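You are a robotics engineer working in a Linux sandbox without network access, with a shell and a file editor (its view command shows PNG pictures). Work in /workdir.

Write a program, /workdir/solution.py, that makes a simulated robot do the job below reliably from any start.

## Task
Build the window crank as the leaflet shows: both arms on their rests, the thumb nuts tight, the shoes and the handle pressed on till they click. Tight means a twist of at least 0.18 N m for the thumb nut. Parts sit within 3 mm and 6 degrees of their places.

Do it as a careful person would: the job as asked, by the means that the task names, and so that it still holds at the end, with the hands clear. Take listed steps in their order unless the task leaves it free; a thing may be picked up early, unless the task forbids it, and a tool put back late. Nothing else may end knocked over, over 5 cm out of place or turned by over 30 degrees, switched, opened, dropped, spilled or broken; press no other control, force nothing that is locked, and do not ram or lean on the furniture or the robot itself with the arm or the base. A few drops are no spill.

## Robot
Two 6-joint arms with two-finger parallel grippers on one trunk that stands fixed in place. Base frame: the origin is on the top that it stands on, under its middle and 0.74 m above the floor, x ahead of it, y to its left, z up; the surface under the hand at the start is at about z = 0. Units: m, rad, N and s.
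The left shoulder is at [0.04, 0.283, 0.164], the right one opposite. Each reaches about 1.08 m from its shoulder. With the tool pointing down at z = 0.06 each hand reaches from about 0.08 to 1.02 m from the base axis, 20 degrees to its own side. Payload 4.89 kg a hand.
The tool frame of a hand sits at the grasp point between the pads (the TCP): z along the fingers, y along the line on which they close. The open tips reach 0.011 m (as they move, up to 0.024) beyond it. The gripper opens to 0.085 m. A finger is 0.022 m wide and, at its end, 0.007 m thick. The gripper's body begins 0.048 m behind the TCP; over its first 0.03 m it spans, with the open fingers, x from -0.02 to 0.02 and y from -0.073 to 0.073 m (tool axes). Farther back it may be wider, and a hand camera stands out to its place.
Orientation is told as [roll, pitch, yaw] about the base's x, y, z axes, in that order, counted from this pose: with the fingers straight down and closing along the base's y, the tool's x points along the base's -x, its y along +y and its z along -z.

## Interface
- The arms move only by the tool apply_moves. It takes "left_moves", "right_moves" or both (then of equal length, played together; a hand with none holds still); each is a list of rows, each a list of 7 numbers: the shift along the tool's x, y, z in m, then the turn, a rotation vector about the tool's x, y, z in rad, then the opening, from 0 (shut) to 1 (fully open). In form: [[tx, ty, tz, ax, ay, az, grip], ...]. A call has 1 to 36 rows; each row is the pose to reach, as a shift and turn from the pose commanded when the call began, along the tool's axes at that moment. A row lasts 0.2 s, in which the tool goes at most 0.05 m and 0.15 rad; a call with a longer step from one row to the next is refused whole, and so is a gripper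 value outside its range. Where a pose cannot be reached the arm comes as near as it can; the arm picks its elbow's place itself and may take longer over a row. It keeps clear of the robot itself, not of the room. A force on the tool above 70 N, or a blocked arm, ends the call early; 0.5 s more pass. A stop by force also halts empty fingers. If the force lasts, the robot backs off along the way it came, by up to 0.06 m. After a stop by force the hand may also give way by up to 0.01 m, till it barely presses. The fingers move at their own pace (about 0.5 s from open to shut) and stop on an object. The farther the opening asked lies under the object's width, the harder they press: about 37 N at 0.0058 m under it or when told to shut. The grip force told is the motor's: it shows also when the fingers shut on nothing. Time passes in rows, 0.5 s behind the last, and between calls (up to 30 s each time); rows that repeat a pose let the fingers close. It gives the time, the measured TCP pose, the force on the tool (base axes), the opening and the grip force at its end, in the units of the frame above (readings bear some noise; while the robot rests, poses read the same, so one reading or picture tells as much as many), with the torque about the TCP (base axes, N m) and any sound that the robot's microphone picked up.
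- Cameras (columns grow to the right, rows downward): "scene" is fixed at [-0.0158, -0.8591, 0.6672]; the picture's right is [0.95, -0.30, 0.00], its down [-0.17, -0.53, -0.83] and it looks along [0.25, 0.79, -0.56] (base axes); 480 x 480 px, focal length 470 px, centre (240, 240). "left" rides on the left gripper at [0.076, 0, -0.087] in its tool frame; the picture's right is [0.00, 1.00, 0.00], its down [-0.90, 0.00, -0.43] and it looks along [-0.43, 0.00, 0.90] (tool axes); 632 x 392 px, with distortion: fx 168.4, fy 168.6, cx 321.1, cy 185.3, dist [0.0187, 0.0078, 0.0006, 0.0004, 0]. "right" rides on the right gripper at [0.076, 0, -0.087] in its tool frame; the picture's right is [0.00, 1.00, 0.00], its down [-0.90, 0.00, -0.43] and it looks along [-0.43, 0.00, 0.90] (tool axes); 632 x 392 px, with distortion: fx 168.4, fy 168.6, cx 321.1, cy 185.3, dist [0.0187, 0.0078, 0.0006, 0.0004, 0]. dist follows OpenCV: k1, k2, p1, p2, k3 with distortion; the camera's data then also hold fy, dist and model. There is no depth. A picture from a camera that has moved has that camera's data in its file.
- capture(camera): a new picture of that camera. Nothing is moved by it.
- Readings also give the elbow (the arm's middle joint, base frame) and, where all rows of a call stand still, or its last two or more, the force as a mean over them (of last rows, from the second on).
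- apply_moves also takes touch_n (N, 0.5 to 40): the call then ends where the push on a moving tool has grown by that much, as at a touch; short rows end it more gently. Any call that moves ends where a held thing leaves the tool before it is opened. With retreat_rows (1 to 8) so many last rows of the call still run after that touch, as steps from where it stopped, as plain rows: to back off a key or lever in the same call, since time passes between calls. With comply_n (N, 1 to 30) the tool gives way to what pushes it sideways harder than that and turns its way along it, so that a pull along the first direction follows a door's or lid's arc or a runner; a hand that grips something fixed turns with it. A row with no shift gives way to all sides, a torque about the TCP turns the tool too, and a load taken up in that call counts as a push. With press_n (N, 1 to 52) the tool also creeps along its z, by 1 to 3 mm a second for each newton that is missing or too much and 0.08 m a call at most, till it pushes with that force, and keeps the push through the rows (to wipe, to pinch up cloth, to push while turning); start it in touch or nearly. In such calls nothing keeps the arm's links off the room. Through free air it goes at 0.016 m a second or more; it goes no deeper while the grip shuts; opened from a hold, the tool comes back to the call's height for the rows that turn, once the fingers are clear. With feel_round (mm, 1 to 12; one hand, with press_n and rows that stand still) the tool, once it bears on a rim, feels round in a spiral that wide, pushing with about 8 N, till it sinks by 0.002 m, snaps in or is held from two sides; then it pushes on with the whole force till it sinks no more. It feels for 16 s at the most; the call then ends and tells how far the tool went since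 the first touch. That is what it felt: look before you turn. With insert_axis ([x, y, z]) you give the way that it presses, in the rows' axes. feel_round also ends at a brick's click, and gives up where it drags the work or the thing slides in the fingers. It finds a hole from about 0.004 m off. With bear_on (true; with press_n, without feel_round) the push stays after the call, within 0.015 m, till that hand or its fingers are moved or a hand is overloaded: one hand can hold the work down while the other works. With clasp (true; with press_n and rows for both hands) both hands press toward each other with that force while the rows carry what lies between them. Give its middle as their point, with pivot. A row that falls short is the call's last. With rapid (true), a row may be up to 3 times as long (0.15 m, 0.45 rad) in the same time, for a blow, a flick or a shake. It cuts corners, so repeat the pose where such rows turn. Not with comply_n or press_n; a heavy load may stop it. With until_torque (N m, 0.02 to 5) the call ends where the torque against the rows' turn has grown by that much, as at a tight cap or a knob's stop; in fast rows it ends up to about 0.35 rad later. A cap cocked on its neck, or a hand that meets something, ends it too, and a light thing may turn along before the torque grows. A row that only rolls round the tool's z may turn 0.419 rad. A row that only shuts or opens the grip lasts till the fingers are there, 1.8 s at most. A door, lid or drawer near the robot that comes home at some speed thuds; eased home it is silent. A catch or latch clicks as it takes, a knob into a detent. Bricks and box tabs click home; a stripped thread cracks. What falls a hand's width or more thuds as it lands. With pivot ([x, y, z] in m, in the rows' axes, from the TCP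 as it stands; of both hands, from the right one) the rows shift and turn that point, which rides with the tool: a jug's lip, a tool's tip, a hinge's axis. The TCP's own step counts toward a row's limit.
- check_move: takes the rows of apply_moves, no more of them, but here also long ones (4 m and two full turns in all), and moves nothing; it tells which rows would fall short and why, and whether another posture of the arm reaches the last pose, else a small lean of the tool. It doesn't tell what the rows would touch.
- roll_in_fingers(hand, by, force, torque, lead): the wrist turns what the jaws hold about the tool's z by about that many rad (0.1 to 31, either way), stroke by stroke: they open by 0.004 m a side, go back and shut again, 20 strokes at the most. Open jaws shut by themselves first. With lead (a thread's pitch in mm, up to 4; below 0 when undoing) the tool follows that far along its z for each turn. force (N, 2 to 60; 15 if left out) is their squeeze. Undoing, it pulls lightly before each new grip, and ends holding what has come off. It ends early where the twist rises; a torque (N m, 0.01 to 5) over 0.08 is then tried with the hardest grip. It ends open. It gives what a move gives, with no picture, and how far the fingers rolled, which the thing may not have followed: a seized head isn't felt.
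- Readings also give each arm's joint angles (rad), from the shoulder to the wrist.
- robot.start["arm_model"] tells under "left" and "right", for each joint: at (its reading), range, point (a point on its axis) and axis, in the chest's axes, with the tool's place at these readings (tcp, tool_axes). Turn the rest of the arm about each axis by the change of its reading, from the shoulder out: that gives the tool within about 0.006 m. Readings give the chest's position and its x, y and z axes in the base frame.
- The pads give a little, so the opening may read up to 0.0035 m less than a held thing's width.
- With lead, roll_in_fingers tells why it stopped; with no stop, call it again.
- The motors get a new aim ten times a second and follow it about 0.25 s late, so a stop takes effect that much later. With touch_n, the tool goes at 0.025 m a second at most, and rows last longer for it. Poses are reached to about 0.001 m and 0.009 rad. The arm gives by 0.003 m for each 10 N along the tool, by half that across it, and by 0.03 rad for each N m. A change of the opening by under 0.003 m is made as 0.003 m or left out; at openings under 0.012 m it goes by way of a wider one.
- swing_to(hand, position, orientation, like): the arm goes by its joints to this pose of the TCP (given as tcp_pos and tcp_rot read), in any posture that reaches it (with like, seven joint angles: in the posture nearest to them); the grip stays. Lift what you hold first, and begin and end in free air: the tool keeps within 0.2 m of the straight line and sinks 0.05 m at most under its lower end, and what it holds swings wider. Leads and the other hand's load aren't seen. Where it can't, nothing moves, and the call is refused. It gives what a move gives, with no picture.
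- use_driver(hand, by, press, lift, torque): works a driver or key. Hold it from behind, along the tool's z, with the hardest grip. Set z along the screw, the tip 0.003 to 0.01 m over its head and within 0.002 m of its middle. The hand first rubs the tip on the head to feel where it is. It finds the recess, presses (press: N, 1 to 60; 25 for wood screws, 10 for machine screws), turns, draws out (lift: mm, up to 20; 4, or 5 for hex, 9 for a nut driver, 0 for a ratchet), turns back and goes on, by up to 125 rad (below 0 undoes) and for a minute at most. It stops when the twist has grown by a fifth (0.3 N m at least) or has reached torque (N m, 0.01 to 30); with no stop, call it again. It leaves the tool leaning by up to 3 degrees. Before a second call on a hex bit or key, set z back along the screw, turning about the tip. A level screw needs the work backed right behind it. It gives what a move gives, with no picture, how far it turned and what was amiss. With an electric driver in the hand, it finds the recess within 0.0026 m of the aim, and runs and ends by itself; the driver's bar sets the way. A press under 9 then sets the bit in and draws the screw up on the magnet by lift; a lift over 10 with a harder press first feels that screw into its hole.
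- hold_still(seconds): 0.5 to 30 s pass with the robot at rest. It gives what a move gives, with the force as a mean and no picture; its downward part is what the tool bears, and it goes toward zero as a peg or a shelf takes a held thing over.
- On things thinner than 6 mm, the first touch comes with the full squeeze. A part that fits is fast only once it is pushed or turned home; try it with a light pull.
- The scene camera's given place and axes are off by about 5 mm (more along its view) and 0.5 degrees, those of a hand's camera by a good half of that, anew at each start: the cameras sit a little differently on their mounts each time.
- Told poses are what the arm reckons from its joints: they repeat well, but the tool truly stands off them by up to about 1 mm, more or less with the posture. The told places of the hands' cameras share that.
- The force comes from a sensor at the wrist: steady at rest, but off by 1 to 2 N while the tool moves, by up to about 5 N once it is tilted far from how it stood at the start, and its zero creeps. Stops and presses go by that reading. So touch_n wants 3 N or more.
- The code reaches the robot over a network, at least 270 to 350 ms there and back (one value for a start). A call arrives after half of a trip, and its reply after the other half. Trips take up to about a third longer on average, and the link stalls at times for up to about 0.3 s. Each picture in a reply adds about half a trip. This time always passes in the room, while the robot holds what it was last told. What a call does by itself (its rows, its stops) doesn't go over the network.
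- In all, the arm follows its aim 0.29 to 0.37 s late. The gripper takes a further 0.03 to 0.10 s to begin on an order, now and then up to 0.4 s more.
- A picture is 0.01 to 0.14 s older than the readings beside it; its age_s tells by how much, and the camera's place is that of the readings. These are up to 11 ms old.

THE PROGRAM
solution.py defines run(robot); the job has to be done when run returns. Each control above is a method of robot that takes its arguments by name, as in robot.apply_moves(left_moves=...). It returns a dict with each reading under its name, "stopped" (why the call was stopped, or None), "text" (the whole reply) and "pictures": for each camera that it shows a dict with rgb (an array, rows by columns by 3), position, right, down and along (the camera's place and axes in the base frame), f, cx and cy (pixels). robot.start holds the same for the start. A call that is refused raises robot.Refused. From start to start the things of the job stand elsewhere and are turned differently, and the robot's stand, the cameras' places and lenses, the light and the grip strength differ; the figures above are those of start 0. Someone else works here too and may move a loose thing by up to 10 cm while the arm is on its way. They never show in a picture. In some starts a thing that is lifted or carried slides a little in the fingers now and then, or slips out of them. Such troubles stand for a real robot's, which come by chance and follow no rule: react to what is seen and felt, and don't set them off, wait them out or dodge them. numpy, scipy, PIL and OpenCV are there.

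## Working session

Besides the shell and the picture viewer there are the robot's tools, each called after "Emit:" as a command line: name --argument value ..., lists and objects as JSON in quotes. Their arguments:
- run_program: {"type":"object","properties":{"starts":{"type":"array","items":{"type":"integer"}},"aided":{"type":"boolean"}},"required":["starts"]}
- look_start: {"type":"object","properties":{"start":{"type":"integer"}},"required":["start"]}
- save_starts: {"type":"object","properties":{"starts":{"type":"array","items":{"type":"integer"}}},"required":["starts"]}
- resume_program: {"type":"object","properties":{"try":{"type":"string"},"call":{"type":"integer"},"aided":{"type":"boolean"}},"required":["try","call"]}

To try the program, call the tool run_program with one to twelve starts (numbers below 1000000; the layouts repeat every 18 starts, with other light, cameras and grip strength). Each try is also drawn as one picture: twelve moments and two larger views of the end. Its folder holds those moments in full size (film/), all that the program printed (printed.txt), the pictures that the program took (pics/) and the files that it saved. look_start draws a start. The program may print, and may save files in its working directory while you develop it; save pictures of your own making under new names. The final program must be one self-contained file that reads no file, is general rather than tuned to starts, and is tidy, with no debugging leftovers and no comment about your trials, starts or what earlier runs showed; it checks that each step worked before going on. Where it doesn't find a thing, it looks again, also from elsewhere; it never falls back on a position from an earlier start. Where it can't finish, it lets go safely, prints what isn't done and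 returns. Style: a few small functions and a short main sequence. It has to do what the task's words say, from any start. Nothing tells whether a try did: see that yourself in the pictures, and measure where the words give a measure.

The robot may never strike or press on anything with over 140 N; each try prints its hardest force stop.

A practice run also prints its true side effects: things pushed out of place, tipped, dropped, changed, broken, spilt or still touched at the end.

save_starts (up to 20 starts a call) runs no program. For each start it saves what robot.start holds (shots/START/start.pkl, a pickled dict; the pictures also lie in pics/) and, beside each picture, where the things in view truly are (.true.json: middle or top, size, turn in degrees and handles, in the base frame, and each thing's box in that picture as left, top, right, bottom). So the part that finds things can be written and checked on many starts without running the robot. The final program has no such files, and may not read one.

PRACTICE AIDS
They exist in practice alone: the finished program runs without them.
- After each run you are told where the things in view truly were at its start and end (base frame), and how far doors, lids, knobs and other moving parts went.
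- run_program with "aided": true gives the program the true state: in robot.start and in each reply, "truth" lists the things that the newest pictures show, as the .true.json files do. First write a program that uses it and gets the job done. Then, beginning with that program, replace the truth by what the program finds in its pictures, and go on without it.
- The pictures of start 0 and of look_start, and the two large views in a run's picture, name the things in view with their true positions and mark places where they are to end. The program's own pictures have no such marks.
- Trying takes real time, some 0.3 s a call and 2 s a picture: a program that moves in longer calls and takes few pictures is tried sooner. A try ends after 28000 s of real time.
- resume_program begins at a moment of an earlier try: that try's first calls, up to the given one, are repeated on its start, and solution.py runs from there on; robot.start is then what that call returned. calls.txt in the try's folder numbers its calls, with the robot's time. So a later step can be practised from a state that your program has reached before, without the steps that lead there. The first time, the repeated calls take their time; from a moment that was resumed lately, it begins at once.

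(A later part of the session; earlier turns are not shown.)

```bash
cd /workdir && cat src/60_hand.py src/70_cell.py
```

```text
# ---------------------------------------------------------------- the hands

FULL = 0.085
TIGHT = 0.27  # N m, half as much again as the nuts need


class Trouble(Exception):
    """A step went wrong or cannot be done as things stand."""


class NoWay(Trouble):
    """The planned pose cannot be reached; nothing is amiss with the work."""


def tip_reach(opening):
    """How far the finger tips stand beyond the TCP: they swing forward as they shut."""
    return np.sqrt(0.0575 ** 2 - (opening / 2 - 0.0057) ** 2) - 0.033


@functools.lru_cache(64)
def finger_points(opening):
    """Points on the skin of both fingers, in the tool frame."""
    pad = [(x, y, z) for x in (-11, -5.5, 0, 5.5, 11) for y in (0, 7) for z in (0, 6, 12, 20, 28, 37)]
    back = [(x, y, z) for x in (-8, 0, 8) for y, z in ((11, 9), (15, 17), (20, 26), (26, 36), (32, 46), (34, 58))]
    points = np.array(pad + back) * MM * [1, 1, -1] + [0, opening / 2, tip_reach(opening)]
    return np.r_[points, points * [1, -1, 1]]


def gripper_shape(opening):
    s, tip, inner = Shape(), tip_reach(opening) / MM, opening / 2 / MM
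    for k in (-1, 1):
        s.box((-11, 11), (k * (inner + 1.5), k * (inner + 7)), (tip - 38, tip - 1.5))
        s.box((-8, 8), (k * (inner + 5), k * (inner + 13)), (tip - 45, tip - 7))
        s.box((-20, 20), (k * (0.72 * inner + 2), k * (inner + 34)), (-90, tip - 42))
    return s.box((-20, 20), (-75, 75), (-140, -50)).box((-38, 38), (-75, 75), (-140, -70))


def steps_needed(poses, step):
    gaps = np.array([difference(b, a) for a, b in zip(poses, poses[1:])])
    return max(np.linalg.norm(gaps[:, :3], axis=1).max() / step, np.linalg.norm(gaps[:, 3:], axis=1).max() / 0.14)


def straight(start, goal, step=0.04):
    count = max(1, int(np.ceil(steps_needed([start, goal], step))))
    return [nudged(start, difference(goal, start) * k / count) for k in range(1, count + 1)]


class Hand:
    def __init__(self, robot, side):
        self.robot, self.side = robot, side
        self.arm = Arm(robot.start, side)
        self.mount, self.table_hue = MOUNT, None
        self.skew = np.eye(4)  # where this hand sees the base, in the frame of the base
        self.load, self.hold = None, None  # the part in the fingers, and its pose in the tool frame
        self.source = None  # the pose in which that part lay
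        self.gap, self.heard = FULL, ""
        self.read(robot.start)
        self.aim = self.pose

    def read(self, reply):
        self.reply = reply
        self.heard += str(reply.get("heard", ""))
        self.pose = shift(reply[self.side + "_tcp_pos"])
        self.pose[:3, :3] = Rotation.from_euler("xyz", reply[self.side + "_tcp_rot"]).as_matrix() @ DOWN[:3, :3]
        self.angles = np.array(reply[self.side + "_joint angles"])[JOINTS]
        self.opening = reply[self.side + "_opening"]
        self.force = np.array(reply[self.side + "_force"])
        if self.load:
            self.load.pose = self.pose @ self.hold

    def call(self, control, **arguments):
        try:
            return getattr(self.robot, control)(**arguments)
        except self.robot.Refused as refusal:
            raise Trouble(f"{control} was refused: {refusal}") from None

    def carry_as(self, T):
        """Notes the load's present pose."""
        self.load.pose, self.hold = T, inv(self.pose) @ T

    def check_load(self):
        """Raises Trouble if the fingers have lost their load, and notes where the part may have landed."""
        if self.load and self.opening < 0.6 * self.load.width:
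            part, self.load = self.load, None
            part.pose = shift(*part.middle[:2], 0.012) @ shift(-middle_of(part.kind))
            raise Trouble(f"the {part.kind} slipped out of the fingers")

    def rows(self, poses):
        """The poses as rows from the present aim, with turns that go on smoothly past half a round."""
        rows, last = [], np.zeros(3)
        for T in inv(self.aim) @ np.array(poses):
            ways = rotvec(T) - np.outer((0, 1, -1), unit(rotvec(T) + 1e-12) * 2 * np.pi)
            last = min(ways, key=lambda way: np.linalg.norm(way - last))
            rows.append([*map(float, T[:3, 3]), *map(float, last), self.gap / FULL])
        return {self.side + "_moves": rows}

    def objection(self, poses):
        """The first of the poses that the robot's own guard would keep the arm from, if there is one."""
        poses = [poses[k] for k in np.linspace(len(poses) - 1, 0, min(len(poses), 36)).round().astype(int)[::-1]]
        short = re.search(r"fall short: row (\d+)", self.call("check_move", **self.rows(poses))["text"])
        return poses[int(short[1]) - 1] if short else None

    def follow(self, poses, **options):
        """Runs the poses as rows. Returns why the arm stopped, if it did."""
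        while poses:
            poses = [T for a, b in zip([self.aim, *poses], poses) for T in straight(a, b, 0.048)]
            run, poses = poses[:36], poses[36:]
            self.read(self.call("apply_moves", **self.rows(run), **options))
            aim = run[-1]
            error = difference(self.pose, aim)
            if self.reply["stopped"] or "press_n" in options or np.linalg.norm(error[:3]) > 3 * MM:
                self.aim = self.pose
            else:
                self.aim = nudged(aim, error * np.repeat([1.0 if distance(aim, self.aim) > 0.04 else 0.4, 0.3], 3))
            self.check_load()
            if self.reply["stopped"] or distance(self.pose, aim) > 0.02 and not options:
                return self.reply["stopped"] or "it fell short"
        return None

    def glide(self, goal, step=0.04, **options):
        return self.follow(straight(self.aim, goal, step), **options)

    def settle(self, goal):
        """Goes to the pose, and tries again while the joints' friction leaves the tool off it."""
        for _ in range(5):
            self.glide(goal)
            if distance(self.pose, goal) < 0.3 * MM and np.linalg.norm(difference(self.pose, goal)[3:]) < 0.25 * DEG:
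                break

    def press(self, force, way=None, rows=2, **options):
        """Pushes along the tool, or in the given direction."""
        if way is not None:
            options["insert_axis"] = [float(c) for c in way @ self.aim[:3, :3]]
        self.follow([self.aim] * rows, press_n=force, **options)

    def screw(self):
        """Rolls the nut between the fingers down its thread. Returns whether it came tight."""
        for _ in range(5):
            self.read(self.call("roll_in_fingers", hand=self.side, by=31, force=20, torque=TIGHT, lead=1.5))
            self.aim = self.pose
            if "stopped:" in self.reply["text"]:
                break
        return "torque asked for" in self.reply["text"]

    def set_gap(self, gap):
        self.gap = float(np.clip(gap, 0, FULL))
        self.follow([self.aim])

    def let_go(self, play=8 * MM):
        self.load = None
        self.set_gap(self.opening + play)

    def strain(self, T):
        """How unlike the arm's ease a tool pose is."""
        angles = self.arm.solve(T)
        if angles is None:
            return np.inf
        return (angle_between(T[:3, 2], -Z) / (35 * DEG)) ** 2 + 0.12 * np.abs(angles - EASE).sum()


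# ---------------------------------------------------------------- the workplace and ways through it

BERTH = 0.038  # a distance from the robot itself at which its own guard has nothing against an arm
SKIES = (0.08, 0.15, 0.19)  # heights of travel; a part is carried at the lowest that is clear
CEILING = 0.96  # a lamp hangs over the bench
MAST = np.r_[balls_along([0, 0, 0.03], [0, 0, 0.08], 0.06, 2), balls_along([0.04, 0, 0.09], [-0.08, 0, 0.09], 0.035, 4),
             balls_along([-0.01, 0, 0.1], [-0.2, 0, 1.0], 0.04, 16)]


def ground_index(points):
    cells = np.round((points[..., :2] - GROUND[0, 0, :2]) / PITCH).astype(int)
    return tuple(np.clip(cells, 0, np.array(GROUND.shape[:2]) - 1).T)


class Cell:
    """The robot's hands and what is known of the bench. Whatever else stands on it counts as clutter."""

    def __init__(self, robot):
        self.hands = [Hand(robot, side) for side in ("left", "right")]
        self.things = [Thing("foot", shift(carry(hand.arm.mirror, hand.arm.root) * [1, 1, 0])) for hand in self.hands]
        self.base = None
        self.wall = 0.63  # how far ahead the bench ends
        self.clutter_top, self.clutter_gaps = 0.0, np.ones(GROUND.shape[:2])
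        self.placing = None  # the part that is being built in, and its seat
        self.berth = BERTH
        self.barred = []  # what has proved impossible: a hand, its pose and the other arm's angles
        self.dice = np.random.default_rng(0)

    def other(self, hand):
        return self.hands[hand is self.hands[0]]

    def all(self, kind):
        return [thing for thing in self.things if thing.kind == kind]

    def besides(self, *things):
        return [thing for thing in self.things if thing not in things]

    def room(self, balls, but=()):
        """How far the balls keep from the table, the wall, the lamp, the clutter and the known things."""
        centres, radii = balls[:, :3], balls[:, 3]
        clutter = np.hypot(self.clutter_gaps[ground_index(centres)], np.maximum(centres[:, 2] - self.clutter_top, 0))
        least = (np.min([clutter, centres[:, 2], CEILING - centres[:, 2], self.wall - centres[:, 0]], axis=0) - radii).min()
        for thing in self.besides(*but, *(hand.load for hand in self.hands)):
            near = np.linalg.norm(centres - thing.pose[:3, 3], axis=1) - radii < thing.shape.size + least
            if least > 0 and near.any():
                least = min(least, (thing.shape.clearance(thing.pose, centres[near]) - radii[near]).min())
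        return least

    def clear(self, hand, angles, others, margin, gaps=None, but=()):
        """Whether the arm at these angles is clear of the room, of itself and of the other arm in one of its postures.
        The fingers are taken with the given gaps, or else as they are now and with their load."""
        if angles is None:
            return False
        T, root, forearm, front = hand.arm.chain(angles)
        points = [finger_points(gap) for gap in gaps or [hand.opening]]
        if hand.load and not gaps:
            points.append(carry(hand.hold, hand.load.shape.skin))
        fingers = np.pad(carry(T, np.concatenate(points)), ((0, 0), (0, 1)))
        if self.room(fingers, but) < margin or self.room(np.r_[forearm, front], but) < 6 * MM:
            return False
        fingers = fingers[::5]
        tool, moving = np.r_[front[-10:], fingers], np.r_[root[9:], forearm, front, fingers]
        if ball_gap(root, np.r_[front, tool]) < self.berth or ball_gap(forearm, tool) < 0.02 or ball_gap(MAST, moving) < 0.028:
            return False
        barred = [q for who, pose, q in self.barred if who is hand and steps_needed([pose, T], 0.02) < 1]
        return any(ball_gap(moving, np.concatenate(self.other(hand).arm.chain(q)[1:])) > self.berth
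                   and all(np.abs(q - bar).max() > 0.1 for bar in barred) for q in others)

    def reaches(self, hand, poses, margin, **how):
        """Whether the hand can take these poses, and rise from the last, once the other arm has made room."""
        poses = [*poses, *(shift(lift * Z) @ poses[-1] for lift in (0.04, 0.08))]
        return all(self.clear(hand, hand.arm.solve(T), PARKS, margin, **how) for T in poses)

    def rise(self, hand, T, sky, others):
        """Rows from T straight up to the travelling height, as far as they are clear, with a pause at the top."""
        lift = max(sky - T[2, 3], min(0.035, SKIES[-1] - T[2, 3]))
        rows = straight(T, shift(lift * Z) @ T, 0.02) if lift > 0.005 else []
        rows = list(itertools.takewhile(lambda T: self.clear(hand, hand.arm.solve(T), others, 0.1 * MM), rows))
        return rows + rows[-1:]

    def sweep(self, hand, stations, sky, others):
        """Rows that go by the joints through the stations, high except near both ends. None if they are not clear."""
        ends = [hand.arm.chain(q)[0][:3, 3] for q in (stations[0], stations[-1])]
        rows = []
        for a, b in zip(stations, stations[1:]):
            count = int(10 * steps_needed([hand.arm.chain(q)[0] for q in np.linspace(a, b, 11)], 0.042)) + 1
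            for q in np.linspace(a, b, count + 1)[1:]:
                rows.append(hand.arm.chain(q)[0])
                x, y, z = rows[-1][:3, 3]
                floor = min([sky] + [end[2] + 0.4 * np.hypot(x - end[0], y - end[1]) for end in ends]) - 0.015
                margin = np.interp(min(np.linalg.norm(rows[-1][:3, 3] - end) for end in ends), (0.01, 0.05), (4, 15))
                if z < floor or not self.clear(hand, q, others, margin * MM):
                    return None
            rows.append(rows[-1])
        return rows

    def route(self, hand, goal, others, then):
        """Rows to the goal: up, across and down, with detours where needed. None if no clear way is found, or if the
        robot would be in its own way at the poses to follow."""
        here, there = hand.arm.solve(hand.aim), hand.arm.solve(goal)
        if not self.clear(hand, there, others, MM) or not all(self.clear(hand, hand.arm.solve(T), others, -np.inf) for T in then):
            return None
        for sky in SKIES[int(not hand.load and distance(hand.aim, goal) > 0.12):]:
            up, down = self.rise(hand, hand.aim, sky, others), self.rise(hand, goal, sky, others)
            start = hand.arm.solve(up[-1]) if up else hand.angles if here is None else here
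            end = hand.arm.solve(down[-1]) if down else there
            for attempt in range(160 if sky == SKIES[-1] else 1):
                detour = [self.waypoint(hand, start + share * (end - start), attempt % 2)
                          for share in np.sort(self.dice.random(min(2, -(-attempt // 50))))]
                rows = all(q is not None for q in detour) and self.sweep(hand, [start, *detour, end], sky, others)
                if rows:
                    return up + rows + down[-3::-1] + [goal]
        return None

    def waypoint(self, hand, angles, by_joints):
        """Joint angles some way off the given ones, by chance."""
        if by_joints:
            return hand.arm.solve(hand.arm.chain(angles + self.dice.normal(0, 0.3, 6))[0])
        return hand.arm.solve(shift(self.dice.normal([0.02, 0, 0.06], [0.07, 0.09, 0.06])) @ hand.arm.chain(angles)[0])

    def drive(self, hand, rows):
        stopped = hand.follow(rows)
        if stopped:
            raise Trouble(f"the {hand.side} hand was stopped on its way: {stopped}")

    def go(self, hand, goal, then=()):
        """Goes to the goal by a clear way that the robot's own guard allows, too. Returns whether there was one."""
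        for _ in range(4):
            rows = self.route(hand, goal, [self.other(hand).angles], then)
            if not rows:
                break
            objection = hand.objection([*rows, *then])
            if objection is None:
                self.drive(hand, rows)
                return True
            self.barred.append((hand, objection, self.other(hand).angles))
        return False

    def park(self, hand, parks=PARKS):
        return any(self.go(hand, hand.arm.chain(park)[0]) for park in parks)

    def travel(self, hand, goal, then=()):
        """Takes the hand to the goal, after the other arm has made room for it and for the poses to follow."""
        for last in (False, True):
            if self.go(hand, goal, then) or any(self.route(hand, goal, [park], then) and self.park(self.other(hand), [park])
                                                and self.go(hand, goal, then) for park in PARKS):
                return
            if last or not self.park(hand):
                self.barred += [(hand, goal, park) for park in PARKS]
                raise NoWay(f"there is no clear way for the {hand.side} hand")

    def robot_balls(self, hand):
        """Balls that fill what the hand's camera may see of the robot, apart from its own gripper."""
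        balls = [*hand.arm.chain(hand.angles)[1:3], *self.other(hand).arm.chain(self.other(hand).angles)[1:], MAST]
        return np.concatenate(balls) + [0, 0, 0, 0.012]

    def look(self, hand):
        picture = hand.call("capture", camera=hand.side)["pictures"][hand.side]
        if hand.table_hue is None:
            hand.table_hue = table_hue(picture["rgb"])
        return View(picture, hand, self.robot_balls(hand))

    def viewpoints(self, point, reach, hands, unlike, facing):
        """Hands and tool poses that show the point from about this far, best first: from another side than the
        given views, or in the given direction."""
        options = []
        for hand, yaw, lean, further in itertools.product(hands, np.arange(0, 360, 20), (0, -20, 20, -40), (0, 0.04, 0.1, 0.18)):
            T = turn(yaw * DEG * Z) @ turn(lean * DEG * Y) @ DOWN
            sight = T[:3, :3] @ unit([-np.interp(reach, (0.15, 0.2), (0.4, 0.15)), 0, 1])
            T = shift(point - (reach + further) * sight) @ T @ shift(-MOUNT[:3, 3])
            angles = hand.arm.solve(T)
            if angles is not None:
                cost = 12 * sum(max(0, 0.65 - angle_between(sight, point - view.eye)) for view in unlike)
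                cost += 6 * angle_between(sight, facing) if facing is not None else abs(lean) / 25
                options.append((cost + 25 * further + 0.15 * np.abs(angles - hand.angles).sum(), hand, T))
        for _, hand, T in sorted(options, key=lambda option: option[0]):
            if self.reaches(hand, [T], 12 * MM, gaps=[FULL]) and self.in_sight(point, carry(T, MOUNT[:3, 3])):
                yield hand, T

    def in_sight(self, point, eye):
        tall = self.all("base") + self.all("leaflet") + self.all("foot")
        return not any(thing.shape.hides(thing.pose, point[None] + unit(eye - point) * 0.015, eye).any() for thing in tall)

    def look_at(self, point, reach, hands=None, unlike=(), facing=None):
        hands = [hand for hand in hands or self.hands if not hand.load]
        for hand, T in itertools.islice(self.viewpoints(point, reach, hands, unlike, facing), 0, 15, 3):
            with contextlib.suppress(NoWay):
                self.travel(hand, T)
                if hand.gap < FULL:
                    hand.set_gap(FULL)
                return self.look(hand)
        raise NoWay(f"no hand can look at {np.round(point, 3)}")

    def move_base(self, T):
        self.base.pose = T
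        for thing in self.things:
            if thing.seat is not None:
                thing.pose = T @ thing.seat
```

```bash
cd /workdir && cat src/75_scout.py src/80_handling.py
```

```text
# ---------------------------------------------------------------- getting to know the bench

LIKENESS = {"base": 0.3, "leaflet": 0.3, "board": 0.3, "cover": 0.55, "arm": 0.55, "worm": 0.5, "handle": 0.65,
            "nut": 0.4, "bushing": 0.45, "shoe": 0.42}


def survey(cell):
    """Pictures of the whole bench from above the leaflet's height."""
    views, x = [], cell.dice.uniform(0.33, 0.38)
    for hand in cell.hands:
        hand.glide(shift(0, 0, max(0.0, 0.36 - hand.pose[2, 3])) @ hand.aim)
    for hand, side in zip(cell.hands, (1, -1)):
        for y in (0.1, 0.38, 0.66):
            with contextlib.suppress(NoWay):
                cell.travel(hand, upright([x, side * y, 0.33]) @ turn(12 * DEG * Y))
                views.append(cell.look(hand))
        cell.park(hand)
    return views


def best_sighting(cell, kind, views, radius, centre=None, but=()):
    """The best likeness of the kind in the views, near the given centre or else below each camera, with its pose."""
    found = [sighting(kind, view, cell.besides(*but), view.eye if centre is None else centre, radius, cell.clutter_gaps > 0.01)
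             for view in views]
    return max(found, key=lambda pair: pair[0])


def fit_lengthwise(shape, T, views, span):
    """The best fit from starts that are slid by up to span mm along a long thing, whose edges say little about that."""
    poses = [fit(shape, T @ shift(slide * MM, 0, 0), views, (6, 8, 0.1, 0.1, 0.1, 3), (4, 3, 2)) for slide in range(-span, span + 1, 8)]
    return max(poses, key=lambda T: evidence(shape, T, views))


def find_fixture(cell, kind, views, radius, centre=None):
    score, T = best_sighting(cell, kind, views, radius, centre)
    if score < LIKENESS[kind]:
        raise Trouble(f"the {kind} was not found")
    return Thing(kind, fit_lengthwise(SHAPES[kind], T, [view.among(cell.things) for view in views], 72))


def map_clutter(cell, views):
    """Marks as clutter each wide patch that no view shows as bare table and no known thing accounts for."""
    bare = np.zeros(GROUND.shape[:2], bool)
    for view in views:
        maps, seen = top_view(view, GROUND, ())
        bare |= seen & (maps["table"] > 0.5)
    points = GROUND[~bare]
    bare[~bare] = np.min([thing.shape.clearance(thing.pose, points) for thing in cell.things], axis=0) < 0.02
    clutter = cv2.morphologyEx((~bare).astype(np.uint8), cv2.MORPH_OPEN, cv2.getStructuringElement(cv2.MORPH_ELLIPSE, (31, 31)))
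    cell.clutter_top, cell.clutter_gaps = 0.145, PITCH * cv2.distanceTransform(1 - clutter, cv2.DIST_L2, 5)


def fit_with_camera(shape, start, views):
    """The shape's pose as the views show it, once the mount of their camera has been corrected to suit them."""
    hand, found = views[0].hand, []
    for x, y in itertools.product((0, -4 * MM, 4 * MM), repeat=2):
        hand.mount = MOUNT @ shift(x, y, 0)
        T = fit_lengthwise(shape, start, views, 24)
        T = fit(shape, T, views, (5, 5, 0.5, 0.1, 0.1, 2), (6, 5, 4, 3, 2, 1.5, 1.5), calibrate=True)
        found.append((evidence(shape, T, views), T, hand.mount))
    _, T, hand.mount = max(found, key=lambda result: result[0])
    return T


def calibrate(cell, hand):
    """Corrects the hand's camera from four views of the base, and notes where this hand sees the base."""
    base, views = cell.base, []
    for reach in (0.18, 0.15, 0.15, 0.15):
        views.append(cell.look_at(carry(base.pose, 0.1 * Z), reach, [hand], views).among(cell.besides(base)))
    T = fit_with_camera(base.shape, base.pose, views)
    if support(base.shape, T, views).mean() < 0.35:
        raise Trouble("the base does not look as it should")
    if hand is cell.hands[0]:
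        cell.move_base(T)
    hand.skew = inv(base.pose) @ T


def shows_label(view, T):
    """Whether the view shows the base, taken at about this pose, paler at the label's place than above and below it."""
    T = fit(SHAPES["base"], T, [view], (4, 4, 2, 0.1, 0.1, 1), (5, 3, 2, 1.5))
    points = carry(T, MM * np.array([(x, -45.3, z) for z in range(9, 60, 3) for x in range(55, 150, 4)]))
    redness = np.median(sample(hues(view.picture["rgb"])[1], view.project(points.reshape(17, -1, 3))), axis=1)
    return view.sees(points).mean() > 0.6 and (np.minimum(redness[:-10], redness[10:]) - redness[5:-5]).max() > 0.07


def face_crank_side(cell):
    """Turns the base's frame so that the side with the label is at -y."""
    sides = sorted((cell.base.pose, cell.base.pose @ turn(np.pi * Z)), key=lambda T: -T[0, 1])
    for (reach, slant), T in itertools.product(((0.22, 0), (0.15, 0.6), (0.15, -0.6)), sides):
        with contextlib.suppress(NoWay):
            view = cell.look_at(carry(T, [0.1, -0.045, 0.033]), reach, facing=T[:3, :3] @ [slant, 1, -0.9])
            if shows_label(view.among(cell.besides(cell.base)), T):
                return cell.move_base(T)
    raise Trouble("the crank side's label was not found")


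def notice(cell, views, radius=0.22):
    """Adds the parts that are still missing from the stock and show in the views."""
    for kind, count in STOCK.items():
        while len(cell.all(kind)) < count:
            score, T = best_sighting(cell, kind, views, radius)
            if score < LIKENESS[kind]:
                break
            cell.things.append(Thing(kind, T))


def take_stock(cell, board):
    """Looks over a parts board and around it, and tells from the parts on it where its rails or cradles are."""
    views = [cell.look_at(carry(board.pose, [0, y, 0.01]), 0.27, facing=0.1 * X - Z) for y in (-0.07, 0.07)]
    board.pose = fit(board.shape, board.pose, [view.among(cell.things) for view in views], (4, 4, 0.1, 0.1, 0.1, 2))
    notice(cell, views)
    for kind, name in (("worm", "worm board"), ("arm", "gear board")):
        for x, y, _ in (carry(inv(board.pose), part.middle) for part in cell.all(kind)):
            if abs(x) < 0.09 and abs(y) < 0.145:
                board.shape, board.pose = SHAPES[name], board.pose @ turn(np.pi * (y < 0) * Z)


def get_to_know(cell):
    views = survey(cell)
    cell.things, cell.clutter_gaps = cell.all("foot"), np.ones(GROUND.shape[:2])
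    cell.base = find_fixture(cell, "base", views, 0.36)
    cell.things.append(cell.base)
    for kind, offset, radius in (("leaflet", 0.2 * X, 0.35), ("board", 0.31 * Y, 0.18), ("board", -0.31 * Y, 0.18)):
        cell.things.append(find_fixture(cell, kind, views, radius, cell.base.pose[:3, 3] + offset))
    cell.wall = cell.all("leaflet")[0].pose[0, 3] + 0.16
    map_clutter(cell, views)
    face_crank_side(cell)
    for hand in cell.hands:
        calibrate(cell, hand)
    for board in cell.all("board"):
        take_stock(cell, board)
    for kind, count in STOCK.items():
        near = np.mean([part.middle for part in cell.all(kind)] or [cell.base.middle], axis=0)
        search(cell, near, lambda: len(cell.all(kind)) == count, tries=4)


def find_base_again(cell):
    """Looks whether the base has been pushed, and follows it."""
    base, views = cell.base, []
    for _ in range(3):
        views.append(cell.look_at(base.middle, 0.25, [views[0].hand] if views else None, views))
        skew, built = views[0].hand.skew, [thing for thing in cell.things if thing.seat is not None]
        sighted = best_sighting(cell, "base", views, 0.15, base.middle, [base, *built])[1]
        starts = [base.pose @ skew, *(sighted @ turn(a * Z) for a in (0, np.pi) if sighted is not None)]
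        for T in (T for T in starts if T[:3, 0] @ base.pose[:3, 0] > 0):
            cell.move_base(T @ inv(skew))
            T = fit_lengthwise(base.shape, T, [view.among(cell.besides(base)) for view in views], 24)
            T = fit(base.shape, T, views, (2, 2, 0.3, 0.05, 0.05, 1), (2, 1.5))
            if support(base.shape, T, views).mean() > 0.35:
                return cell.move_base(T @ inv(skew))
        cell.move_base(starts[0] @ inv(skew))
    raise Trouble("the base was not found again")


def loose(cell, kind):
    return [part for part in cell.all(kind) if part.seat is None]


def search(cell, around, found, tries=99):
    """Looks for missing parts until found() holds, first around the given point, then all over the job's place."""
    spots = [np.array([x, cell.base.pose[1, 3] + y, 0]) for x in (0.16, 0.42) for y in (-0.45, -0.22, 0, 0.22, 0.45)]
    spots = [around * [1, 1, 0], *sorted(spots, key=lambda spot: np.linalg.norm(spot - around))]
    for facing, spot in itertools.islice(itertools.product((-Z, -0.5 * X - Z), spots), tries):
        if not found():
            with contextlib.suppress(NoWay):
                notice(cell, [cell.look_at(spot, 0.28, facing=facing)])
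    return found()


def inspect(cell, part):
    """Measures a loose part from close by, following it if it has been moved. Returns whether it was there."""
    kind, looks, views, sighted = part.kind, [], [], []
    for _ in range(7):
        try:
            looks.append(cell.look_at(part.middle, 0.125 + min(part.shape.size, 0.07), [view.hand for view in views[:1]], looks))
        except NoWay:
            break
        found = (best_sighting(cell, kind, looks[-1:], radius, part.middle, [part]) for radius in (0.03, 0.15))
        T = next((T for score, T in found if score > LIKENESS[kind]), None)
        if T is not None and np.linalg.norm(carry(T, middle_of(kind)) - part.middle) > 0.03:
            part.pose, looks, views, sighted = T, [], [], []
        elif T is not None:
            views.append(looks[-1].among(cell.besides(part)))
            sighted.append(T)
            if len(views) > 1:
                part.pose = measure(kind, views, sighted)
                plain = abs(part.pose[2, 2]) > np.cos(1 * DEG) and support(part.shape, part.pose, views).mean() > 0.4
                if plain or len(views) > 2:
                    break
        elif len(looks) > 2 * len(views) + 1:
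            break
    if len(views) < 2:
        cell.things.remove(part)
    return len(views) > 1


def locate(cell, kind, near):
    """The loose part of the kind that lies nearest to the point, freshly measured."""
    for _ in range(5):
        if not search(cell, near, lambda: loose(cell, kind)):
            raise Trouble(f"no loose {kind} was found")
        part = min(loose(cell, kind), key=lambda part: np.linalg.norm(part.middle - near))
        if inspect(cell, part):
            return part
        near = part.middle
    raise Trouble(f"no {kind} could be made out from close by")


# ---------------------------------------------------------------- taking and putting down

Grip = collections.namedtuple("Grip", "cost tool width lie")  # tool: in the part's frame; lie: the part in its goal's
Plan = collections.namedtuple("Plan", "hand grip goal")
PLAY = 9 * MM  # how much wider than a part the fingers open
SPINS = range(0, 360, 15)
# For each kind, in mm: its width between the pads, the ends of the line along which they touch it, and the turns
# about its z axis at which they can.
HOLDS = {"worm": (9.4, (0, -38, 0), (0, -64, 0), (90, 270)),
         "arm": (16.2, (36, 0, 3.6), (66, 0, 3.6), (0, 180)),
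         "cover": (58.3, (-54, 0, 14), (54, 0, 14), (0, 180)),
         "handle": (6.1, (13, -18.25, 0), (35, -18.25, 0), (0, 180)),
         "bushing": (21.5, (0, 0, -6), (0, 0, 6), SPINS),
         "shoe": (17.8, (0, 0, -7), (0, 0, 6.5), SPINS),
         "nut": (25.6, (0, 0, -5), (0, 0, 5), SPINS)}
OTHER_HOLDS = {"handle": [(18.7, (0, 0, 0), (0, -13, 0), (90, 270)), (18.9, (53, -28, 0), (53, -43, 0), (90, 270))],
               "worm": [(15.6, (0, -24, 0), (0, 24, 0), (90, 270))]}  # good only for moving a part aside
# What it costs to let a part go at a tilt: it falls upright from a small one, and a round one also rests on its side.
TILT_COSTS = collections.defaultdict(lambda: ((0, 15, 30, 45, 180), (0, 0.5, 1.5, 11, 11)), {
    "bushing": ((0, 35, 55, 90, 125, 145, 180), (0, 1.2, 11, 8, 11, 1.2, 0)),
    "handle": ((0, 15, 30, 150, 165, 180), (0, 0.5, 9, 9, 0.5, 0)),
    "shoe": ((0, 30, 50, 90, 105, 180), (0, 1.2, 11, 8, 16, 16)),
    "nut": ((0, 15, 35, 90, 105, 180), (0, 1.2, 11, 8, 16, 16))})


@functools.cache
def grips(kind, hold, leans, slides):
    """Ways to grip the kind from above, leaning and off its middle by so much (degrees, mm), at several depths.
    Those cost less that have more of the line of touch well on the pads, and the part's origin on the camera's side."""
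    width, a, b, spins = hold
    line, found = np.linspace(a, b, 41) * MM, []
    for lean, slide, depth in itertools.product(leans, slides, (7, 5, 3.5, 2, 0, -2)):
        place = turn(lean * DEG * Y) @ DOWN @ shift(slide * MM, 0, depth * MM - tip_reach(width * MM))
        for spin in spins:
            tool = shift(line[20]) @ turn(spin * DEG * Z) @ place
            if kind not in ROUND or spin == 0:
                x, _, z = carry(inv(tool), line).T
                inside = np.minimum(0.011 - np.abs(x), tip_reach(width * MM) - z) / MM
                touch = np.clip(inside / 3, 0, 1).mean() * np.linalg.norm(line[-1] - line[0]) / MM
                room = SHAPES[kind].clearance(inv(tool), finger_points(width * MM + PLAY)).min() / MM
            if inside.max() > 1.8 and touch > 1.8 and room > 3:
                cost = 6 / touch - depth / 20 + abs(slide) / (10 if kind in ROUND else 25) + abs(lean) / 150
                found.append(Grip(cost + 1.5 * (kind not in ROUND and inv(tool)[0, 3] < -0.01), tool, width * MM, np.eye(4)))
    return found


def building_grips(kind):
    leans = {"nut": (0,), "shoe": (0, -15, 15), "handle": (0, 180, -15, 15, -165, 165)}.get(kind, (0, -15, 15, -30, 30))
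    slides = {"nut": (0,), "cover": (0, -12, 12, -24, 24), "arm": (0, -3, 3), "handle": (0,)}.get(kind, (0, -4, 4))
    return grips(kind, HOLDS[kind], leans, slides)


@functools.cache
def turning_grips(kind):
    """The grips with which a part may be moved to a free place, each with the best way to lay it down there."""
    leans = tuple(range(-180, 180, 15) if kind in (*ROUND, "handle") else range(-60, 61, 15))
    slides = (0, -4, 4, -7, 7, -9, 9) if kind in (*ROUND, "handle") else tuple(range(-48, 49, 8))
    puts = [turn(lean * DEG * Y) @ DOWN for lean in range(-60, 61, 15)]
    found = []
    for grip in (grip for hold in [HOLDS[kind], *OTHER_HOLDS.get(kind, ())] for grip in grips(kind, hold, leans, slides)):
        tilts = np.arccos(np.clip([put[2, :3] @ grip.tool[2, :3] for put in puts], -1, 1)) / DEG
        costs = np.interp(tilts, *TILT_COSTS[kind]) + (np.arange(-60, 61, 15) / 35) ** 2
        lie = puts[costs.argmin()] @ inv(grip.tool)
        low = lowest(SHAPES[kind], lie)
        drop = max(0.5 * MM, 2 * MM + low - carry(lie @ grip.tool, finger_points(grip.width))[:, 2].min())
        lie = shift(-carry(lie, middle_of(kind)) * [1, 1, 0] + (drop - low) * Z) @ lie
        found.append(grip._replace(cost=grip.cost + costs.min() + drop / (10 * MM), lie=lie))
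    return found


def fits(cell, hand, part, T, width, back):
    """Whether the hand can come to T along its fingers from this far back, close them there and rise."""
    gaps = (width, min(width + PLAY, FULL))
    return cell.reaches(hand, [T, T @ shift(0, 0, -back), T], 1.2 * MM, gaps=gaps, but=[part])


def plan(cell, part, grips, goals):
    """The best hand and grip with which the part can be taken where it lies and brought to one of the goals, each of
    which is a cost and a pose."""
    options, misses = [], 0
    for grip in grips:
        T = part.pose @ grip.tool
        if abs(T[2, 1]) < 0.42 and T[2, 2] < -0.45 and carry(T, finger_points(grip.width))[:, 2].min() > MM:
            cost = grip.cost + 3 * abs(T[2, 1]) + 0.3 * cell.dice.random()
            options += [(cost + hand.strain(T), hand, grip) for hand in cell.hands]
    for cost, hand, grip in sorted(options, key=lambda option: option[0]):
        if cost < np.inf and misses < 40 and fits(cell, hand, part, part.pose @ grip.tool, grip.width, 0.035):
            put = grip.lie @ grip.tool
            costs = [extra + hand.strain(goal @ put) for extra, goal in goals]
            for k in np.argsort(costs)[:min(150, np.isfinite(costs).sum())]:
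                if fits(cell, hand, part, goals[k][1] @ put, grip.width, 0.025):
                    return Plan(hand, grip, goals[k][1] @ grip.lie)
            misses += 1
    return None


def refit(cell, thing, view, leeway, start=None, axes=np.eye(3), reaches=(4, 2.5, 1.5, 1.5)):
    """The thing's pose as the view shows it, and how well the view bears that out."""
    views = [view.among(cell.besides(thing))]
    T = fit(thing.shape, thing.pose if start is None else start, views, leeway, reaches, axes)
    found = support(thing.shape, T, views)
    return T, found.sum() / max(len(found), 10)


def check_hold(cell, hand, view):
    """Notes how the load lies in the fingers now: it may have slid along the pads, and tipped between them."""
    part, views, tip = hand.load, [view.among(cell.besides(hand.load))], hand.pose @ shift(0, 0, 0.02)
    small = part.kind in ROUND
    slides = [(0.8 * a, 0.6 * a) for a in range(-6, 7, 2)] if small else itertools.product((0, -3, 3, -6, 6), (0, -3, 3))
    starts = [tip @ shift(x * MM, 0, z * MM) @ turn(pitch * DEG * Y) @ inv(tip) @ part.pose
              for (x, z), pitch in itertools.product(slides, [0] if small else (0, -4, 4, -8, 8, -13, 13))]

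    def merit(T):
        moved = difference(inv(tip) @ T @ inv(part.pose) @ tip, np.eye(4))
        return evidence(part.shape, T, views) - np.linalg.norm(moved[:3]) / MM - 0.3 * np.linalg.norm(moved[3:]) / DEG

    leeway = (0.25, 0.3, 0.25, 0.2, 1, 0.2) if small else (1, 0.5, 1, 0.5, 1.5, 0.5)
    for reaches, kept in (((3,), 8), ((2.5, 1.5, 1.5), 1)):
        starts = sorted((fit(part.shape, T, views, leeway, reaches, tip[:3, :3]) for T in starts), key=merit)[-kept:]
    hand.carry_as(starts[0])


def back_out(hand, way=0.03):
    hand.glide(hand.aim @ shift(0, 0, -way), 0.015)


def pick(cell, part, hand, grip):
    hand.set_gap(grip.width + PLAY)
    cell.travel(hand, part.pose @ grip.tool @ shift(0, 0, -0.035), [shift(z * Z) @ part.pose @ grip.tool for z in (0, 0.03, 0.06)])
    part.pose, sureness = refit(cell, part, cell.look(hand), (2.5, 2.5, 0.4, 0.1, 0.1, 2))
    if sureness < 0.15:
        raise Trouble(f"the {part.kind} is no longer where it was")
    T = part.pose @ grip.tool
    hand.glide(T @ shift(0, 0, -0.02))
    hand.glide(T, 3 * MM, touch_n=5)
    if distance(hand.pose, T) < 2.5 * MM:
        hand.set_gap(0)
    if hand.gap or not -4.5 * MM < hand.opening - grip.width < 2 * MM:
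        hand.set_gap(max(hand.opening, grip.width) + PLAY)
        back_out(hand)
        raise Trouble(f"the fingers did not close on the {part.kind}")
    hand.load, hand.source, part.width = part, part.pose, grip.width
    hand.carry_as(refit(cell, part, cell.look(hand), (2, 1.5, 0.1, 0.4, 0.4, 1.5), axes=hand.pose[:3, :3])[0])
    cell.drive(hand, straight(hand.aim, shift(0.03 * Z) @ hand.aim, 0.01))


def free_spots(cell, part):
    """Places of bare table that both arms reach with ease, as goals for a plan: the nearer and roomier the better."""
    goals, radius = [], np.linalg.norm(part.shape.skin - middle_of(part.kind), axis=1).max()
    for x, y in itertools.product(np.arange(0.16, 0.5, 0.03), np.arange(-0.57, 0.58, 0.03) + cell.base.pose[1, 3]):
        things = [thing for thing in cell.besides(part) if thing.kind != "foot"]
        room = min(cell.clutter_gaps[ground_index(np.array([x, y]))],
                   *(thing.shape.clearance(thing.pose, np.array([[x, y, 0.008]]))[0] for thing in things)) - radius
        if room > 0.015 and all(np.linalg.norm([x, y, 0] - foot.pose[:3, 3]) > 0.29 for foot in cell.all("foot")):
            goals.append((3 * np.linalg.norm([x, y, 0] - part.middle) + 40 * max(0, 0.05 - room) + 12 * max(0, 0.22 - x), x, y))
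    return [(cost, shift(x, y, 0) @ turn(yaw * DEG * Z)) for cost, x, y in sorted(goals)[:40] for yaw in range(0, 360, 30)]


def put_down(cell, hand, goal):
    T = goal @ inv(hand.hold)
    cell.travel(hand, shift(0.025 * Z) @ T, [T])
    hand.glide(T, 2.5 * MM, touch_n=5)
    hand.let_go()
    back_out(hand)


def put_back(cell, hand):
    """Takes the load off the work and lays it down: a small part in the open, where it shows best, and any other
    where it came from."""
    part = hand.load
    if distance(part.pose, hand.source) < 0.01:
        hand.let_go()
        return back_out(hand)
    way = -cell.base.pose[:3, 1] if part.kind == "handle" else Z
    cell.drive(hand, straight(hand.aim, shift(0.045 * way) @ hand.aim, 0.01))
    check_hold(cell, hand, cell.look(hand))
    lie = shift(*-carry(hand.source, middle_of(part.kind))[:2], 2 * MM - lowest(part.shape, hand.source)) @ hand.source
    spots, source = [spot @ lie for _, spot in free_spots(cell, part)], [shift(MM * Z) @ hand.source]
    for goal in spots + source if part.kind in ROUND else source + spots:
        if fits(cell, hand, part, goal @ inv(hand.hold), part.width, 0.025):
            return put_down(cell, hand, goal)
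    raise NoWay(f"there is no place to lay the {part.kind} down")


def stands_ready(cell, part):
    """Whether a part lies flat and right side up, so that it can be built in as it is gripped."""
    skin = carry(shift(MM * Z) @ part.pose, part.shape.skin)
    leans_on_board = any(board.shape.clearance(board.pose, skin).min() < 0.6 * MM for board in cell.all("board"))
    up = abs(part.pose[2, 2]) if part.kind == "handle" else part.pose[2, 2]
    return up > np.cos(1 * DEG) and not (leans_on_board and part.kind in ROUND)


def take(cell, part, grips, goals):
    """Picks the part up by the best plan for which there is a way. Returns that plan, if there is one."""
    for _ in range(10):
        way = plan(cell, part, grips, goals)
        with contextlib.suppress(NoWay):
            if way:
                pick(cell, part, way.hand, way.grip)
            return way
    return None


def fetch(cell, kind, goals):
    """Picks up a part of the kind so that it can go to one of the goals, after standing it up or moving it to a free
    place if need be. For a part that is out of reach otherwise, the arms may come nearer to the robot itself."""
    near = goals[0][1][:3, 3]
    for _ in range(6):
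        part = locate(cell, kind, near)
        if kind == "bushing" and part.pose[2, 2] < 0:
            part.pose = part.pose @ turn(np.pi * X)
        way = stands_ready(cell, part) and take(cell, part, building_grips(kind), goals)
        if way:
            return way
        way = take(cell, part, turning_grips(kind), free_spots(cell, part))
        if way:
            put_down(cell, way.hand, way.goal)
        elif cell.berth > 0.02:
            cell.berth -= 0.012
        else:
            raise Trouble(f"the {kind} lies where no hand can take it")
        near = part.middle
    raise Trouble(f"the {kind} could not be stood up")
```

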